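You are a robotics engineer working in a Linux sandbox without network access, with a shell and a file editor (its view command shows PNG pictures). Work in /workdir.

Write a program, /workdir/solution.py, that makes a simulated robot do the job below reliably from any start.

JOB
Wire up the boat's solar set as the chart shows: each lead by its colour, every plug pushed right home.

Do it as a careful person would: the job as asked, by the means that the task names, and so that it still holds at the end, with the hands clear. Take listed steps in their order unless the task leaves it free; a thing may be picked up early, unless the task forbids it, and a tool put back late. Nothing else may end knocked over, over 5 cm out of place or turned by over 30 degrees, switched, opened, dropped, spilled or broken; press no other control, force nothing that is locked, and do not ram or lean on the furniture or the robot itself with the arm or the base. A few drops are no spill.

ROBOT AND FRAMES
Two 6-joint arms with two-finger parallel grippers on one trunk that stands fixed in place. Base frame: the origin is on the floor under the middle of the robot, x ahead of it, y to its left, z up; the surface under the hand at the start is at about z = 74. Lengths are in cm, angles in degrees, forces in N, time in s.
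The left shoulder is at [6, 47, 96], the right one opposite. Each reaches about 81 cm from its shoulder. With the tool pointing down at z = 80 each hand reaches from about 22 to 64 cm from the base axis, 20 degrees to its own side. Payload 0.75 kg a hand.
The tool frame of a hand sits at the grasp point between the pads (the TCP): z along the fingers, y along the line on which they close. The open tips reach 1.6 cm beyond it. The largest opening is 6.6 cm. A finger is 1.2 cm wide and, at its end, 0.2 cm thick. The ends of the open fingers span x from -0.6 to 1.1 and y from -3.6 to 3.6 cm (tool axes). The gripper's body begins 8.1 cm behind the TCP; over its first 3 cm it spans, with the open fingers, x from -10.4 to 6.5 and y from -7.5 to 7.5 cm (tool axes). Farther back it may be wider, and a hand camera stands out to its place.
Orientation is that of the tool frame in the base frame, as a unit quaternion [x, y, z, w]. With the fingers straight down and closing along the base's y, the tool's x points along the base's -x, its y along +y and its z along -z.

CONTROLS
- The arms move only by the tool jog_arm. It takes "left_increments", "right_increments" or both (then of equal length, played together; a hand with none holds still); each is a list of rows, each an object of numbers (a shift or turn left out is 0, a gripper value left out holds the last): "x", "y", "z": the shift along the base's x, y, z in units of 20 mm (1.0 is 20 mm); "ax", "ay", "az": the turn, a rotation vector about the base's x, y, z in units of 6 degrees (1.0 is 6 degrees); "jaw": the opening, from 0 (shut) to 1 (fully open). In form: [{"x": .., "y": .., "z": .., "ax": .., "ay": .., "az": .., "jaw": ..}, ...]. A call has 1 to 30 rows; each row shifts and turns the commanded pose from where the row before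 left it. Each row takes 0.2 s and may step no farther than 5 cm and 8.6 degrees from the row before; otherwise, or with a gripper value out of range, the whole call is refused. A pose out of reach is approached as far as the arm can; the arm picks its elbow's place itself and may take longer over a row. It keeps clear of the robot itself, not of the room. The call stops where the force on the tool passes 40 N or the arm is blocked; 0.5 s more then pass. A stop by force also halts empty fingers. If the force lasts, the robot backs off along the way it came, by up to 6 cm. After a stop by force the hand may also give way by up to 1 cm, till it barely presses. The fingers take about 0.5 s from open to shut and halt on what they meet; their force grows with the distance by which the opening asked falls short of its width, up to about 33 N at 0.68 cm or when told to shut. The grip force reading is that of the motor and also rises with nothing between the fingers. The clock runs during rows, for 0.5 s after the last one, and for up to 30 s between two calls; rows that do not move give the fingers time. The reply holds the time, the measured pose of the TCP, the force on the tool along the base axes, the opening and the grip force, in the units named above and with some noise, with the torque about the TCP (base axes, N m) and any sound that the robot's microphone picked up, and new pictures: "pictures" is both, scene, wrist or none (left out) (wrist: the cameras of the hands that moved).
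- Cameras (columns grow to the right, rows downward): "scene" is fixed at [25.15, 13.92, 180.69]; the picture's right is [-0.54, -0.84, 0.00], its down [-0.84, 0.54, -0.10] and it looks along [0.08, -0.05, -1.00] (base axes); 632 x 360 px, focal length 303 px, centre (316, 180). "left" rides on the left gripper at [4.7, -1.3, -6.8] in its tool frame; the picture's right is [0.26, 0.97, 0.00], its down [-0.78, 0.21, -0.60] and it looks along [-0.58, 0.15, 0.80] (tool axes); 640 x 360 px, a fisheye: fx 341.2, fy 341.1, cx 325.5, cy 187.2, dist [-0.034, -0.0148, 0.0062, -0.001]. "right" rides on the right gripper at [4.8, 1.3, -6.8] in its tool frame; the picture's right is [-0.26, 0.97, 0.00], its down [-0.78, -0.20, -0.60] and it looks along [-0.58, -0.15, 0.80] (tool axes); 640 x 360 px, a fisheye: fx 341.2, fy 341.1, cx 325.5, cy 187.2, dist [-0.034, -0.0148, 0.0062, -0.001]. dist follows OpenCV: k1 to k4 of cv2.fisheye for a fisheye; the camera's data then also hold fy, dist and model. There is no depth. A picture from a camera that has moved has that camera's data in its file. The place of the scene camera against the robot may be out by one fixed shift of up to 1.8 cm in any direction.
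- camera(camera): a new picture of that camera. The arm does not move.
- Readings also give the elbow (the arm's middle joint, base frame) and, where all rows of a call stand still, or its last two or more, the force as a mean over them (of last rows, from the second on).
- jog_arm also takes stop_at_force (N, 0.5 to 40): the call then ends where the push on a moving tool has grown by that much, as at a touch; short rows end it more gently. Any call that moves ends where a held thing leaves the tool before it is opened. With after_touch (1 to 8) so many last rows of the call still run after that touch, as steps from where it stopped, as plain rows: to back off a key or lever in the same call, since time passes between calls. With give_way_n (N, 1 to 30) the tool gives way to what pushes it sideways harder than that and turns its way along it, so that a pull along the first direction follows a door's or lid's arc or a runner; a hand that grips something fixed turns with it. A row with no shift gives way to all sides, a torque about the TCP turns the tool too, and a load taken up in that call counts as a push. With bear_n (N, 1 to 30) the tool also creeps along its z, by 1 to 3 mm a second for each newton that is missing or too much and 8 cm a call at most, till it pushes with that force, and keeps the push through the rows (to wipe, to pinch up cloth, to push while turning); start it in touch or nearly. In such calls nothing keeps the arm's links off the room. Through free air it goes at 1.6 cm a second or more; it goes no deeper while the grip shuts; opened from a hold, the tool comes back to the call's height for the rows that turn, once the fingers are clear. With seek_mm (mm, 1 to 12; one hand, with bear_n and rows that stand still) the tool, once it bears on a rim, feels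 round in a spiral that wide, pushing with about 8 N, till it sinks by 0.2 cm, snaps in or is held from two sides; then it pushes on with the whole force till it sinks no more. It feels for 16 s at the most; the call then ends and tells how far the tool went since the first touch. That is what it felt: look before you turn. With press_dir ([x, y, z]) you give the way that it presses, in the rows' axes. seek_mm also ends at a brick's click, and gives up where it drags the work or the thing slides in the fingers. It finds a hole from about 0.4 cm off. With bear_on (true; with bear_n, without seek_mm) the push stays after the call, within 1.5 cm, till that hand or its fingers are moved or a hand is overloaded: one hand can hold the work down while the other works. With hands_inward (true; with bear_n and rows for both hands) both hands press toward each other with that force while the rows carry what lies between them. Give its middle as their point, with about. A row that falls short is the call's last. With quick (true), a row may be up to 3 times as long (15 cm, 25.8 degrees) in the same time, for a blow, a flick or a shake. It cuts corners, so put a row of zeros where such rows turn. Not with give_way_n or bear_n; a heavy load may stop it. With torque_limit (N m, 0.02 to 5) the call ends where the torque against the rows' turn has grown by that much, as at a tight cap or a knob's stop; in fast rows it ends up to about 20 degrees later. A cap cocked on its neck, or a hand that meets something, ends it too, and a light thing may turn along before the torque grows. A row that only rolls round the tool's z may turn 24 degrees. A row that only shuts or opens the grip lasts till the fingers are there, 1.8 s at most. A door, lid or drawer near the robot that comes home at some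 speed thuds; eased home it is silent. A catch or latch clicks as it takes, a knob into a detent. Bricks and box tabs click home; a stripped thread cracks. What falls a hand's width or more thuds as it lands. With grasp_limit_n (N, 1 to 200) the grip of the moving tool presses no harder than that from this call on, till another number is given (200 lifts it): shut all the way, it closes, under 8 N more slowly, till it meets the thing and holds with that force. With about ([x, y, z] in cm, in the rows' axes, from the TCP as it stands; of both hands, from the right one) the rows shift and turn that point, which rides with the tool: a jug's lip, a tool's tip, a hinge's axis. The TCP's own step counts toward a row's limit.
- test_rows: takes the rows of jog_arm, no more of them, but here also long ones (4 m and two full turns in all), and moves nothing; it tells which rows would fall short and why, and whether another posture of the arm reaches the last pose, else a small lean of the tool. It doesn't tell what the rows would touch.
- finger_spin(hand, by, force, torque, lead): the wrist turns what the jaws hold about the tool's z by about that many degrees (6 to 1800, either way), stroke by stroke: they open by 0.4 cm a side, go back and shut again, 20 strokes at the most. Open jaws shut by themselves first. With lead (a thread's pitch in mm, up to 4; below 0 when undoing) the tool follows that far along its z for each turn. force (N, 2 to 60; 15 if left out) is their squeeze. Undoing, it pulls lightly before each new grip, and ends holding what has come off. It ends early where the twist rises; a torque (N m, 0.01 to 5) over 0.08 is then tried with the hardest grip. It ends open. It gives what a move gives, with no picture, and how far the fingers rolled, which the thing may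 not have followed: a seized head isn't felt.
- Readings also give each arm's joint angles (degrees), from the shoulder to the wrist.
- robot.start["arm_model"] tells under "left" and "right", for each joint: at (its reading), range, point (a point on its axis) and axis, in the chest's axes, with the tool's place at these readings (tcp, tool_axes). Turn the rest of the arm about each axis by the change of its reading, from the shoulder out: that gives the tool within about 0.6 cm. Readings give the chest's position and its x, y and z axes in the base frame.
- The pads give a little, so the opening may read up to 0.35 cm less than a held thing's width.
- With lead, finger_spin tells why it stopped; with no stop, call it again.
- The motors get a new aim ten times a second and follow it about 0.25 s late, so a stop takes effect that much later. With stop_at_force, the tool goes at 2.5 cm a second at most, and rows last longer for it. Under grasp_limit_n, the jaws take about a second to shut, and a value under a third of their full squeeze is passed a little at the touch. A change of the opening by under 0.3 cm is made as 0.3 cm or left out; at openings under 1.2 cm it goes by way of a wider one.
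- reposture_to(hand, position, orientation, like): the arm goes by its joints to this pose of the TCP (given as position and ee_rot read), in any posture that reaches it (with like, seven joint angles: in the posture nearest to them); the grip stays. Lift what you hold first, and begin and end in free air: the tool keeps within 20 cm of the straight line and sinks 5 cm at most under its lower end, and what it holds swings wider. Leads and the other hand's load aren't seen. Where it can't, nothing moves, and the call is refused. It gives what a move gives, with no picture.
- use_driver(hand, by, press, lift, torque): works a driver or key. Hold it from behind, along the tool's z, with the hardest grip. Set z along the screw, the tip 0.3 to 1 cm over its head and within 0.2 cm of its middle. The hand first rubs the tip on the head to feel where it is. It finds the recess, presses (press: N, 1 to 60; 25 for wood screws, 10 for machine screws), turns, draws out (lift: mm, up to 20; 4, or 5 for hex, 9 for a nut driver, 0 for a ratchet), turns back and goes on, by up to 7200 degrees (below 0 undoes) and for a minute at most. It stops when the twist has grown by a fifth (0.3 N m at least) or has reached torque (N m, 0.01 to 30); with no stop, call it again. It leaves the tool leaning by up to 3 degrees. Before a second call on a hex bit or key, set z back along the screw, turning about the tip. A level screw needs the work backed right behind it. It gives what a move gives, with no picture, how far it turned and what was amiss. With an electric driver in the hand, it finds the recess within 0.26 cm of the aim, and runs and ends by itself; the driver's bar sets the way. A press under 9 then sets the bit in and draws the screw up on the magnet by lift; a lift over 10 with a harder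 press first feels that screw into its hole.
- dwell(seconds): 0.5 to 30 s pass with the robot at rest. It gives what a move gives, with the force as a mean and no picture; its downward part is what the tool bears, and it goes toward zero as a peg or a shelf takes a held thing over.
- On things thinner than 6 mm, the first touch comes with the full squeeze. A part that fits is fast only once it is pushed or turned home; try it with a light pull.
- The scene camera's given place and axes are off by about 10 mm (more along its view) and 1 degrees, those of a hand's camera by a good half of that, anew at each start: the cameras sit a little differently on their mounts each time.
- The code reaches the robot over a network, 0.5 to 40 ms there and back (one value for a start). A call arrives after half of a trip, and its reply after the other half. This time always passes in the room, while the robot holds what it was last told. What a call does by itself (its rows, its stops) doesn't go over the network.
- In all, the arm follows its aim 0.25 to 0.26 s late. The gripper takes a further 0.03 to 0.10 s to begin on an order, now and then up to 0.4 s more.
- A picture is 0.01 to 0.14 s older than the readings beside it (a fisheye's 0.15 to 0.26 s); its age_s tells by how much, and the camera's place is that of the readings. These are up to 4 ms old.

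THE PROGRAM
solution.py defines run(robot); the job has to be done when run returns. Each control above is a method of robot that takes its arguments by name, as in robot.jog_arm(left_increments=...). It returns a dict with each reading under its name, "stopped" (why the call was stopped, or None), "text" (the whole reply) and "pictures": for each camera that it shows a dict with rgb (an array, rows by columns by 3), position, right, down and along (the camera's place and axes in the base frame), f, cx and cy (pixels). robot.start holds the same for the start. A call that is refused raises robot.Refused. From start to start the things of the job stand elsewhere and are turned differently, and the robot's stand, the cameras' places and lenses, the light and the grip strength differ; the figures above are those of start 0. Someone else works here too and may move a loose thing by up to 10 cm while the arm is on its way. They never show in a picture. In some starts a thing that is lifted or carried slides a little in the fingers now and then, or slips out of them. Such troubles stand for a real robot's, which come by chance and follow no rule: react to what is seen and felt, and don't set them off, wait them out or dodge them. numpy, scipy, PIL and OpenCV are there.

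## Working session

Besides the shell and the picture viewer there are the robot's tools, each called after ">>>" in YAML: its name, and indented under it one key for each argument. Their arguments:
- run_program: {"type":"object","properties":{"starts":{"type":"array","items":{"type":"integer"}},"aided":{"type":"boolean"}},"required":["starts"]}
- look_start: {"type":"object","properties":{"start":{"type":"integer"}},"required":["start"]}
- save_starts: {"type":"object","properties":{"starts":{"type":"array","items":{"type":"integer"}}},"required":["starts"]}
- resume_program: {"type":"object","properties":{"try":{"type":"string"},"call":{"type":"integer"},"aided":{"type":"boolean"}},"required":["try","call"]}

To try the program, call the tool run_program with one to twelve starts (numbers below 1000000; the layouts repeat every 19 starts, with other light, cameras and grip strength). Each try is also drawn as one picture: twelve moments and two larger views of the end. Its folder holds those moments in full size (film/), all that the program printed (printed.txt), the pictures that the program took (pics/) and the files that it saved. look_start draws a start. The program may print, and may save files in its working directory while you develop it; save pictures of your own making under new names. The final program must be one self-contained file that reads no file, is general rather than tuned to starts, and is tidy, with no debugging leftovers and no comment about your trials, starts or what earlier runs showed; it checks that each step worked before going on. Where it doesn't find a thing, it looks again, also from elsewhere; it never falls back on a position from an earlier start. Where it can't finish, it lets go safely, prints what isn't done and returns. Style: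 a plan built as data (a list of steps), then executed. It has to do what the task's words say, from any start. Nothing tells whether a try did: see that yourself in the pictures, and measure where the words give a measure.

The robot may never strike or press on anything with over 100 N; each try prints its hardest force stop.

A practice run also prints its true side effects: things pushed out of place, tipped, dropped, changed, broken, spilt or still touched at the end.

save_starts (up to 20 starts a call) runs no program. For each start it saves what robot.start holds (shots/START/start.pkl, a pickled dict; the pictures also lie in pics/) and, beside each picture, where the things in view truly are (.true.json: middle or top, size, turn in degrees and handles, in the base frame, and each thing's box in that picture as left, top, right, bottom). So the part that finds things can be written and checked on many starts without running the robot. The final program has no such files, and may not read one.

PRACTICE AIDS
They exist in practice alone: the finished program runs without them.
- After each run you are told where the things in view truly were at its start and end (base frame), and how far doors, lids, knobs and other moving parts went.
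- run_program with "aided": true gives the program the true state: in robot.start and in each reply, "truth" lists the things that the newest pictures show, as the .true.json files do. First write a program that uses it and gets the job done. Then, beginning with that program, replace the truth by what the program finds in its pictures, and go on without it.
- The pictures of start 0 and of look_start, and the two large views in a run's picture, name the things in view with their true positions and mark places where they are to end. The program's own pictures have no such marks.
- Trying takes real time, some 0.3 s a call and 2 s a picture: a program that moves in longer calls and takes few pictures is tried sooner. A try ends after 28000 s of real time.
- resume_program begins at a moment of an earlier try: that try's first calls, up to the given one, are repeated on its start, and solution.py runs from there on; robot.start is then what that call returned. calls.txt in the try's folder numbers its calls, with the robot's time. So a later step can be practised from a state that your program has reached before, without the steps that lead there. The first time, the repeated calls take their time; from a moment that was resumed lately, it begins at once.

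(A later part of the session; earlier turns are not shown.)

>>> run_program:
  starts: [3001,3002,3003,3004,3005,3006,3007,3008,3009,3010]

```text
start 3001: the program ran to its end; ended at 560 s after 500 calls; force stops 0; side effects: none; picture: runs/029_start3001/film.png
truly, at the start (base frame, cm): yellow lead middle [35.5, 41.1, 74.3]; yellow plug middle [47.4, 39.4, 74.7], turned -115.0 degrees; yellow plug middle [44.3, 32.9, 74.7], turned -115.0 degrees; red lead middle [31.9, 8.6, 74.4]; red plug middle [38.8, 18.4, 74.7], turned -52.0 degrees; red plug middle [43.2, 12.8, 74.7], turned -53.0 degrees; green lead middle [26.7, -1.3, 74.4]; green plug middle [38.3, -3.2, 74.8], turned -116.0 degrees; green plug middle [35.7, -9.8, 74.7], turned -118.0 degrees; blue lead middle [30.3, -28.9, 74.4]; blue plug middle [36.6, -18.9, 74.7], turned -56.0 degrees; blue plug middle [43.1, -26.0, 74.7], turned -56.0 degrees; grey lead middle [28.6, -31.9, 74.3]; grey plug middle [41.8, -33.1, 74.7], turned -108.0 degrees; grey plug middle [38.8, -39.4, 74.7], turned -108.0 degrees
truly, at the end (base frame, cm): yellow lead middle [38.0, 19.4, 76.1]; yellow plug middle [48.5, 30.5, 78.5], turned -90.0 degrees; yellow plug middle [48.5, 8.5, 78.5], turned -90.0 degrees; red lead middle [38.2, 8.2, 76.1]; red plug middle [48.5, 19.2, 78.5], turned -90.0 degrees; red plug middle [48.5, 3.0, 78.4], turned -90.0 degrees; green lead middle [37.7, -8.3, 76.0]; green plug middle [48.5, -2.6, 78.5], turned -90.0 degrees; green plug middle [48.5, -16.8, 78.5], turned -90.0 degrees; blue lead middle [37.5, -17.4, 76.2]; blue plug middle [48.5, -8.1, 78.5], turned -90.0 degrees; blue plug middle [48.5, -25.8, 78.5], turned -90.0 degrees; grey lead middle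 [38.2, -33.4, 76.3]; grey plug middle [49.5, -31.4, 78.5], turned -90.0 degrees; grey plug middle [49.5, -41.5, 78.5], turned -90.0 degrees

start 3002: the program ran to its end; ended at 591 s after 531 calls; force stops 0; side effects: none; picture: runs/029_start3002/film.png
truly, at the start (base frame, cm): yellow lead middle [26.1, 40.9, 74.3]; yellow plug middle [38.1, 40.8, 74.7], turned -108.0 degrees; yellow plug middle [35.9, 34.0, 74.7], turned -108.0 degrees; red lead middle [31.8, 22.5, 74.3]; red plug middle [42.2, 28.5, 74.7], turned -77.0 degrees; red plug middle [43.8, 21.5, 74.7], turned -77.0 degrees; green lead middle [30.8, 1.1, 74.4]; green plug middle [42.0, 6.2, 74.7], turned -82.0 degrees; green plug middle [42.3, -1.0, 74.7], turned -82.0 degrees; blue lead middle [29.3, -10.9, 74.5]; blue plug middle [39.8, -6.0, 74.7], turned -84.0 degrees; blue plug middle [41.4, -12.9, 74.7], turned -83.0 degrees; grey lead middle [24.9, -25.9, 74.3]; grey plug middle [36.6, -20.4, 74.7], turned -81.0 degrees; grey plug middle [37.8, -27.5, 74.7], turned -81.0 degrees
truly, at the end (base frame, cm): yellow lead middle [37.9, 29.3, 76.2]; yellow plug middle [48.5, 40.4, 78.5], turned -88.0 degrees; yellow plug middle [48.5, 18.5, 78.5], turned -89.0 degrees; red lead middle [37.5, 20.9, 76.0]; red plug middle [48.5, 29.2, 78.5], turned -90.0 degrees; red plug middle [48.5, 13.0, 78.5], turned -90.0 degrees; green lead middle [37.8, -1.4, 76.0]; green plug middle [48.5, 7.4, 78.5], turned -90.0 degrees; green plug middle [48.4, -6.8, 78.6], turned -90.0 degrees; blue lead middle [37.5, -6.8, 76.2]; blue plug middle [48.5, 1.9, 78.5], turned -90.0 degrees; blue plug middle [48.5, -15.8, 78.5], turned -90.0 degrees; grey lead middle [37.3, -26.7,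 76.1]; grey plug middle [49.5, -21.4, 78.5], turned -90.0 degrees

start 3003: the program ran to its end; ended at 574 s after 511 calls; force stops 0; side effects: none; picture: runs/029_start3003/film.png
truly, at the start (base frame, cm): yellow lead middle [31.0, 46.0, 74.3]; yellow plug middle [41.6, 51.7, 74.7], turned -79.0 degrees; yellow plug middle [43.0, 44.6, 74.7], turned -79.0 degrees; red lead middle [28.2, 23.1, 74.3]; red plug middle [38.6, 29.1, 74.7], turned -78.0 degrees; red plug middle [40.2, 22.1, 74.7], turned -78.0 degrees; green lead middle [37.4, 15.7, 74.3]; green plug middle [49.2, 20.8, 74.7], turned -97.0 degrees; green plug middle [48.3, 13.6, 74.7], turned -97.0 degrees; blue lead middle [33.1, -2.9, 74.3]; blue plug middle [43.8, 2.5, 74.7], turned -79.0 degrees; blue plug middle [45.1, -4.5, 74.7], turned -80.0 degrees; grey lead middle [27.8, -14.9, 74.3]; grey plug middle [40.8, -16.1, 74.7], turned -110.0 degrees; grey plug middle [38.1, -22.8, 74.7], turned -112.0 degrees
truly, at the end (base frame, cm): yellow lead middle [42.9, 34.4, 76.2]; yellow plug middle [53.5, 45.5, 78.5], turned -90.0 degrees; yellow plug middle [53.5, 23.5, 78.5], turned -90.0 degrees; red lead middle [42.5, 26.2, 76.0]; red plug middle [53.5, 34.2, 78.5], turned -90.0 degrees; red plug middle [53.5, 18.0, 78.5], turned -90.0 degrees; green lead middle [42.5, 3.1, 76.2]; green plug middle [53.5, 12.4, 78.5], turned -90.0 degrees; green plug middle [53.5, -1.9, 78.5], turned -89.0 degrees; blue lead middle [42.6, -2.1, 76.1]; blue plug middle [53.5, 6.9, 78.5], turned -90.0 degrees; blue plug middle [53.5, -10.8, 78.5], turned -90.0 degrees; grey lead middle [42.3, -21.7, 76.1]; grey plug middle [54.5, -16.4, 78.5], turned -90.0 degrees; grey plug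 middle [54.5, -26.5, 78.5], turned -90.0 degrees

start 3004: the program ran to its end; ended at 588 s after 509 calls; force stops 0; side effects: none; picture: runs/029_start3004/film.png
truly, at the start (base frame, cm): yellow lead middle [29.5, 31.4, 74.3]; yellow plug middle [37.8, 39.9, 74.7], turned -60.0 degrees; yellow plug middle [41.5, 33.6, 74.7], turned -64.0 degrees; red lead middle [35.2, 20.8, 74.4]; red plug middle [43.8, 28.8, 74.7], turned -66.0 degrees; red plug middle [47.8, 21.9, 74.7], turned -69.0 degrees; green lead middle [33.8, 1.9, 74.3]; green plug middle [43.2, 9.4, 74.7], turned -68.0 degrees; green plug middle [45.9, 2.7, 74.7], turned -70.0 degrees; blue lead middle [33.3, -3.9, 74.5]; blue plug middle [45.1, -8.3, 74.7], turned -122.0 degrees; blue plug middle [40.0, -12.8, 74.7], turned -126.0 degrees; grey lead middle [25.7, -22.3, 74.2]; grey plug middle [38.5, -24.5, 74.7], turned -116.0 degrees; grey plug middle [35.4, -31.0, 74.7], turned -116.0 degrees
truly, at the end (base frame, cm): yellow lead middle [42.9, 24.4, 76.2]; yellow plug middle [53.5, 35.5, 78.5], turned -90.0 degrees; yellow plug middle [53.5, 13.5, 78.5], turned -90.0 degrees; red lead middle [42.5, 16.0, 76.0]; red plug middle [53.5, 24.2, 78.5], turned -90.0 degrees; red plug middle [53.5, 8.0, 78.5], turned -90.0 degrees; green lead middle [42.4, -5.0, 76.1]; green plug middle [53.5, 2.4, 78.5], turned -90.0 degrees; green plug middle [53.5, -11.8, 78.5], turned -90.0 degrees; blue lead middle [42.5, -12.0, 76.1]; blue plug middle [53.5, -3.1, 78.5], turned -90.0 degrees; blue plug middle [53.5, -20.8, 78.5], turned -90.0 degrees; grey lead middle [42.3, -31.6, 76.1]; grey plug middle [54.5, -26.4, 78.5], turned -91.0 degrees; grey plug middle [54.5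, -36.5, 78.5], turned -90.0 degrees

start 3005: the program ran to its end; ended at 553 s after 506 calls; force stops 0; side effects: none; picture: runs/029_start3005/film.png
truly, at the start (base frame, cm): yellow lead middle [36.3, 41.6, 74.3]; yellow plug middle [48.3, 42.1, 74.7], turned -104.0 degrees; yellow plug middle [46.5, 35.1, 74.7], turned -106.0 degrees; red lead middle [34.8, 28.5, 74.3]; red plug middle [46.7, 26.4, 74.7], turned -117.0 degrees; red plug middle [43.3, 20.1, 74.7], turned -118.0 degrees; green lead middle [33.4, 3.3, 74.3]; green plug middle [43.3, 10.1, 74.7], turned -73.0 degrees; green plug middle [45.4, 3.2, 74.7], turned -73.0 degrees; blue lead middle [37.1, -12.9, 74.3]; blue plug middle [46.4, -5.4, 74.7], turned -68.0 degrees; blue plug middle [49.1, -12.0, 74.7], turned -68.0 degrees; grey lead middle [32.2, -26.5, 74.3]; grey plug middle [45.0, -24.5, 74.7], turned -97.0 degrees; grey plug middle [44.1, -31.7, 74.7], turned -97.0 degrees
truly, at the end (base frame, cm): yellow lead middle [42.9, 29.4, 76.2]; yellow plug middle [53.5, 40.5, 78.5], turned -90.0 degrees; yellow plug middle [53.5, 18.5, 78.5], turned -90.0 degrees; red lead middle [42.5, 21.0, 76.0]; red plug middle [53.5, 29.2, 78.5], turned -90.0 degrees; red plug middle [53.5, 13.0, 78.5], turned -90.0 degrees; green lead middle [42.4, 0.1, 76.2]; green plug middle [53.5, 7.4, 78.5], turned -90.0 degrees; green plug middle [53.5, -6.8, 78.5], turned -90.0 degrees; blue lead middle [42.5, -7.2, 76.1]; blue plug middle [53.5, 1.9, 78.5], turned -91.0 degrees; blue plug middle [53.5, -15.8, 78.5], turned -90.0 degrees; grey lead middle [42.3, -26.2, 76.1]; grey plug middle [54.5, -21.4, 78.5], turned -90.0 degrees; grey plug middle [54.5, -31.5, 78.5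], turned -90.0 degrees

start 3006: the program ran to its end; ended at 558 s after 509 calls; force stops 0; side effects: none; picture: runs/029_start3006/film.png
truly, at the start (base frame, cm): yellow lead middle [31.1, 36.1, 74.3]; yellow plug middle [43.1, 36.3, 74.7], turned -106.0 degrees; yellow plug middle [41.1, 29.4, 74.7], turned -106.0 degrees; red lead middle [33.1, 20.8, 74.3]; red plug middle [45.1, 21.1, 74.7], turned -106.0 degrees; red plug middle [43.1, 14.2, 74.7], turned -106.0 degrees; green lead middle [26.3, 9.8, 74.3]; green plug middle [38.1, 7.6, 74.7], turned -118.0 degrees; green plug middle [34.7, 1.3, 74.8], turned -119.0 degrees; blue lead middle [32.9, -2.1, 74.3]; blue plug middle [44.6, -4.6, 74.7], turned -119.0 degrees; blue plug middle [41.1, -10.9, 74.7], turned -119.0 degrees; grey lead middle [26.7, -34.1, 74.3]; grey plug middle [39.4, -31.7, 74.7], turned -96.0 degrees; grey plug middle [38.7, -38.9, 74.7], turned -96.0 degrees
truly, at the end (base frame, cm): yellow lead middle [37.9, 24.4, 76.2]; yellow plug middle [48.5, 35.5, 78.5], turned -89.0 degrees; yellow plug middle [48.5, 13.5, 78.5], turned -90.0 degrees; red lead middle [37.5, 15.9, 76.0]; red plug middle [48.5, 24.2, 78.5], turned -90.0 degrees; red plug middle [48.5, 8.0, 78.5], turned -90.0 degrees; green lead middle [37.3, -4.9, 76.2]; green plug middle [48.5, 2.4, 78.5], turned -90.0 degrees; green plug middle [48.5, -11.8, 78.5], turned -90.0 degrees; blue lead middle [37.5, -11.8, 76.1]; blue plug middle [48.5, -3.1, 78.5], turned -90.0 degrees; blue plug middle [48.5, -20.8, 78.5], turned -91.0 degrees; grey lead middle [37.3, -31.2, 76.1]; grey plug middle [49.5, -26.4, 78.5], turned -90.0 degrees; grey plug middle [49.5, -36.5, 78.5], turned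 -90.0 degrees

start 3007: the program ran to its end; ended at 558 s after 514 calls; force stops 0; side effects: none; picture: runs/029_start3007/film.png
truly, at the start (base frame, cm): yellow lead middle [26.9, 32.2, 74.5]; yellow plug middle [36.0, 39.9, 74.7], turned -70.0 degrees; yellow plug middle [38.9, 33.4, 74.8], turned -68.0 degrees; red lead middle [28.4, 26.7, 74.3]; red plug middle [40.5, 26.4, 74.7], turned -107.0 degrees; red plug middle [38.1, 19.6, 74.7], turned -109.0 degrees; green lead middle [32.2, 11.6, 74.3]; green plug middle [43.8, 8.7, 74.7], turned -122.0 degrees; green plug middle [40.0, 2.5, 74.7], turned -122.0 degrees; blue lead middle [29.1, -4.3, 74.3]; blue plug middle [41.1, -4.6, 74.7], turned -109.0 degrees; blue plug middle [38.8, -11.4, 74.7], turned -109.0 degrees; grey lead middle [28.7, -18.4, 74.3]; grey plug middle [41.7, -17.7, 74.7], turned -103.0 degrees; grey plug middle [40.1, -24.7, 74.7], turned -103.0 degrees
truly, at the end (base frame, cm): yellow lead middle [37.9, 29.4, 76.1]; yellow plug middle [48.5, 40.5, 78.5], turned -90.0 degrees; yellow plug middle [48.5, 18.5, 78.5], turned -90.0 degrees; red lead middle [37.5, 21.0, 76.0]; red plug middle [48.5, 29.2, 78.5], turned -90.0 degrees; red plug middle [48.5, 13.0, 78.5], turned -90.0 degrees; green lead middle [37.4, 0.2, 76.1]; green plug middle [48.5, 7.4, 78.5], turned -90.0 degrees; green plug middle [48.5, -6.8, 78.5], turned -90.0 degrees; blue lead middle [37.6, -7.2, 76.0]; blue plug middle [48.5, 1.9, 78.5], turned -90.0 degrees; blue plug middle [48.5, -15.8, 78.5], turned -90.0 degrees; grey lead middle [37.3, -26.7, 76.1]; grey plug middle [49.5, -21.4, 78.5], turned -90.0 degrees; grey plug middle [49.5, -31.5, 78.5], turned -90.0 degrees

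start 3008: the program ran to its end; ended at 555 s after 505 calls; force stops 0; side effects: none; picture: runs/029_start3008/film.png
truly, at the start (base frame, cm): yellow lead middle [29.4, 28.4, 74.3]; yellow plug middle [40.1, 33.9, 74.7], turned -80.0 degrees; yellow plug middle [41.4, 26.8, 74.7], turned -80.0 degrees; red lead middle [37.4, 26.1, 74.4]; red plug middle [48.8, 22.8, 74.7], turned -120.0 degrees; red plug middle [45.2, 16.6, 74.7], turned -120.0 degrees; green lead middle [31.9, 3.0, 74.3]; green plug middle [42.4, 9.0, 74.7], turned -78.0 degrees; green plug middle [43.9, 2.0, 74.7], turned -78.0 degrees; blue lead middle [36.1, -12.5, 74.3]; blue plug middle [48.0, -13.9, 74.7], turned -114.0 degrees; blue plug middle [45.1, -20.5, 74.7], turned -114.0 degrees; grey lead middle [29.4, -36.3, 74.3]; grey plug middle [39.7, -28.4, 74.7], turned -69.0 degrees; grey plug middle [42.3, -35.1, 74.7], turned -69.0 degrees
truly, at the end (base frame, cm): yellow lead middle [43.0, 24.5, 76.0]; yellow plug middle [53.5, 35.5, 78.5], turned -90.0 degrees; yellow plug middle [53.5, 13.5, 78.5], turned -90.0 degrees; red lead middle [42.4, 16.8, 76.2]; red plug middle [53.5, 24.2, 78.5], turned -89.0 degrees; red plug middle [53.5, 8.0, 78.5], turned -90.0 degrees; green lead middle [42.4, -5.0, 76.1]; green plug middle [53.5, 2.4, 78.5], turned -90.0 degrees; green plug middle [53.5, -11.8, 78.5], turned -90.0 degrees; blue lead middle [42.5, -12.0, 76.1]; blue plug middle [53.5, -3.2, 78.5], turned -88.0 degrees; blue plug middle [53.5, -20.8, 78.5], turned -90.0 degrees; grey lead middle [42.3, -31.2, 76.2]; grey plug middle [54.5, -26.4, 78.5], turned -90.0 degrees; grey plug middle [54.5, -36.5, 78.5], turned -90.0 degrees

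start 3009: the program ran to its end; ended at 612 s after 538 calls; force stops 0; side effects: none; picture: runs/029_start3009/film.png
truly, at the start (base frame, cm): yellow lead middle [40.6, 47.1, 74.3]; yellow plug middle [52.2, 44.1, 74.7], turned -122.0 degrees; yellow plug middle [48.4, 38.0, 74.7], turned -122.0 degrees; red lead middle [36.0, 12.1, 74.3]; red plug middle [45.4, 19.5, 74.7], turned -68.0 degrees; red plug middle [48.1, 12.9, 74.7], turned -75.0 degrees; green lead middle [31.2, 0.0, 74.3]; green plug middle [41.1, 3.6, 74.7], turned -92.0 degrees; green plug middle [44.2, -3.1, 74.7], turned -93.0 degrees; blue lead middle [25.4, -14.7, 74.3]; blue plug middle [35.2, -7.7, 74.7], turned -72.0 degrees; blue plug middle [37.4, -14.5, 74.7], turned -72.0 degrees; grey lead middle [32.0, -20.4, 74.3]; grey plug middle [45.0, -21.8, 74.7], turned -112.0 degrees; grey plug middle [42.2, -28.5, 74.7], turned -112.0 degrees
truly, at the end (base frame, cm): yellow lead middle [42.9, 24.4, 76.2]; yellow plug middle [53.5, 35.5, 78.5], turned -90.0 degrees; yellow plug middle [53.5, 13.5, 78.5], turned -90.0 degrees; red lead middle [42.5, 16.2, 76.0]; red plug middle [53.5, 24.2, 78.5], turned -90.0 degrees; red plug middle [53.5, 8.0, 78.5], turned -91.0 degrees; green lead middle [42.4, -4.7, 76.1]; green plug middle [53.5, 2.4, 78.5], turned -91.0 degrees; green plug middle [53.5, -11.8, 78.5], turned -90.0 degrees; blue lead middle [42.5, -12.0, 76.1]; blue plug middle [53.5, -3.1, 78.5], turned -90.0 degrees; blue plug middle [53.5, -20.8, 78.5], turned -91.0 degrees; grey lead middle [42.3, -31.7, 76.1]; grey plug middle [54.5, -26.4, 78.5], turned -90.0 degrees; grey plug middle [54.5, -36.5, 78.5], turned -90.0 degrees
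connect controller LOAD B: something is in the way of the fingers

start 3010: the program ran to its end; ended at 578 s after 501 calls; force stops 0; side effects: none; picture: runs/029_start3010/film.png
truly, at the start (base frame, cm): yellow lead middle [37.0, 32.3, 74.4]; yellow plug middle [48.1, 36.9, 74.7], turned -83.0 degrees; yellow plug middle [48.9, 30.2, 74.7], turned -86.0 degrees; red lead middle [32.9, 21.2, 74.4]; red plug middle [44.1, 22.7, 74.7], turned -102.0 degrees; red plug middle [44.2, 15.7, 74.7], turned -99.0 degrees; green lead middle [32.6, -1.4, 74.3]; green plug middle [41.1, 7.1, 74.7], turned -63.0 degrees; green plug middle [44.5, 0.7, 74.7], turned -63.0 degrees; blue lead middle [30.1, -21.5, 74.3]; blue plug middle [39.3, -13.8, 74.7], turned -66.0 degrees; blue plug middle [42.1, -20.4, 74.7], turned -68.0 degrees; grey lead middle [30.2, -23.5, 74.5]; grey plug middle [43.2, -25.8, 74.8], turned -109.0 degrees; grey plug middle [39.7, -32.3, 74.7], turned -119.0 degrees
truly, at the end (base frame, cm): yellow lead middle [43.0, 24.4, 76.0]; yellow plug middle [53.5, 35.5, 78.5], turned -89.0 degrees; yellow plug middle [53.5, 13.5, 78.5], turned -90.0 degrees; red lead middle [42.4, 16.2, 76.1]; red plug middle [53.5, 24.2, 78.5], turned -90.0 degrees; red plug middle [53.5, 8.0, 78.5], turned -90.0 degrees; green lead middle [42.4, -5.0, 76.1]; green plug middle [53.5, 2.4, 78.5], turned -90.0 degrees; green plug middle [53.5, -11.8, 78.5], turned -90.0 degrees; blue lead middle [42.6, -11.7, 76.1]; blue plug middle [53.5, -3.1, 78.5], turned -90.0 degrees; blue plug middle [53.5, -20.8, 78.5], turned -90.0 degrees; grey lead middle [42.3, -31.7, 76.1]; grey plug middle [54.5, -26.4, 78.5], turned -90.0 degrees; grey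 plug middle [54.5, -36.5, 78.5], turned -90.0 degrees
```

```bash
cd /workdir; md5sum solution.py; ls runs | tail -15; ls runs/029_start3002 runs/029_start3002/film; cat runs/029_start3002/printed.txt | tail -30; wc solution.py
```

```text
1fd760a0b6b64ab3b8071938e7d07c7e  solution.py
027_start217
027_start24680
027_start7320
028_start216
028_start24680
029_start3001
029_start3002
029_start3003
029_start3004
029_start3005
029_start3006
029_start3007
029_start3008
029_start3009
029_start3010
runs/029_start3002:
calls.txt
film
film.png
pics
printed.txt
solution.py

runs/029_start3002/film:
00_0s.png
01_33s.png
02_71s.png
03_92s.png
04_115s.png
05_144s.png
06_199s.png
07_250s.png
08_312s.png
09_385s.png
10_531s.png
11_591s.png
 1134  6661 55585 solution.py
```

View /workdir/runs/029_start3002/film.png

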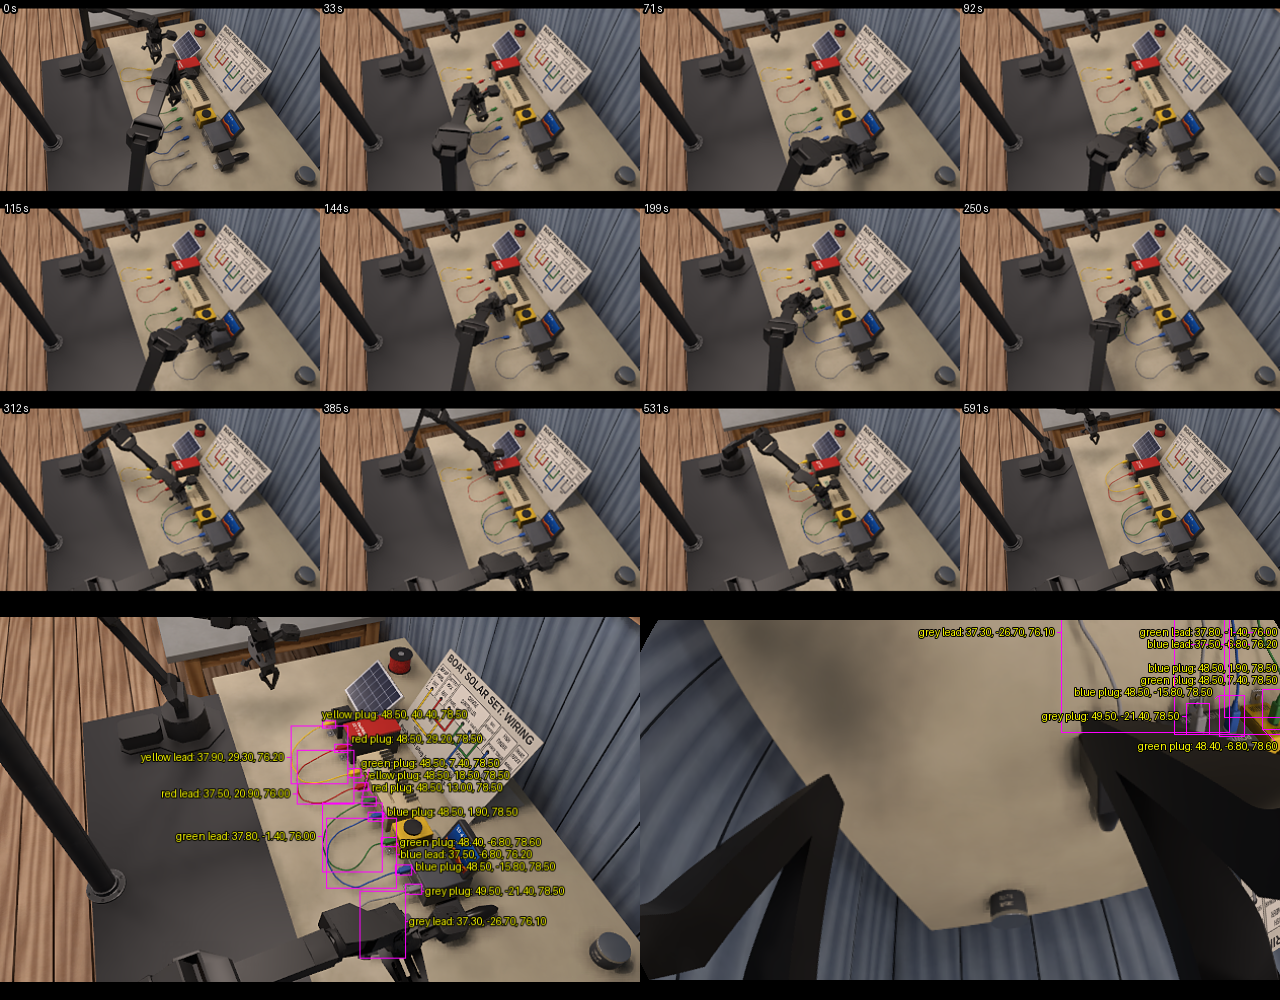

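```bash
cd /workdir; ls runs/029_start3002/pics | grep png | tr '\n' ' '; echo; grep -n -i "click" runs/029_start3002/calls.txt | head -30; sed -n 1,20p runs/029_start3002/calls.txt | cut -c1-200; cat dev/mont.py
```

```text
000_left.png 000_right.png 000_scene.png 005_left.png 007_left.png 009_left.png 013_left.png 016_left.png 021_right.png 023_right.png 026_right.png 029_right.png 033_right.png 037_right.png 043_right.png 055_right.png 081_right.png 083_right.png 089_right.png 101_right.png 130_right.png 135_right.png 147_right.png 169_right.png 175_right.png 186_right.png 208_right.png 212_left.png 216_left.png 221_left.png 240_right.png 242_right.png 248_right.png 258_right.png 281_left.png 286_left.png 296_left.png 298_left.png 318_left.png 323_left.png 334_left.png 355_left.png 360_left.png 370_left.png 390_left.png 395_left.png 406_left.png 426_left.png 430_left.png 435_left.png 445_left.png 
1 2.8 s jog_arm
2 4.8 s jog_arm
3 6.5 s jog_arm
4 6.5 s camera
5 8.7 s jog_arm
6 8.7 s camera
7 10.8 s jog_arm
8 10.8 s camera
9 14.3 s jog_arm
10 15.5 s jog_arm
11 15.5 s camera
12 17.7 s jog_arm
13 18.8 s jog_arm
14 18.8 s camera
15 26.2 s jog_arm
16 27.1 s jog_arm
17 28.9 s jog_arm
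18 28.9 s camera
19 31.0 s jog_arm
20 31.0 s camera
import sys,cv2,numpy as np
def mont(ims, cols, out, labels=None):
    h=max(i.shape[0] for i in ims); w=max(i.shape[1] for i in ims)
    rows=(len(ims)+cols-1)//cols
    M=np.zeros((rows*h,cols*w,3),np.uint8)
    for k,i in enumerate(ims):
        i=np.ascontiguousarray(i)
        if i.ndim==2: i=cv2.cvtColor(i,cv2.COLOR_GRAY2BGR)
        if labels: cv2.putText(i,str(labels[k]),(4,16),0,0.5,(0,255,255),1)
        M[k//cols*h:k//cols*h+i.shape[0],k%cols*w:k%cols*w+i.shape[1]]=i
    cv2.imwrite(out,M)
if __name__=='__main__':
    cols=int(sys.argv[1]); sc=float(sys.argv[2]); fs=sys.argv[3:]
    ims=[]
    for f in fs:
        im=cv2.imread(f)
        if 'scene' not in f and 'film' not in f: im=im[::-1,::-1]
        ims.append(cv2.resize(im,None,fx=sc,fy=sc,interpolation=cv2.INTER_CUBIC if sc>=1 else cv2.INTER_AREA))
    mont(ims,cols,'/workdir/v/m.png',[f.split('/')[-1] for f in fs])
```

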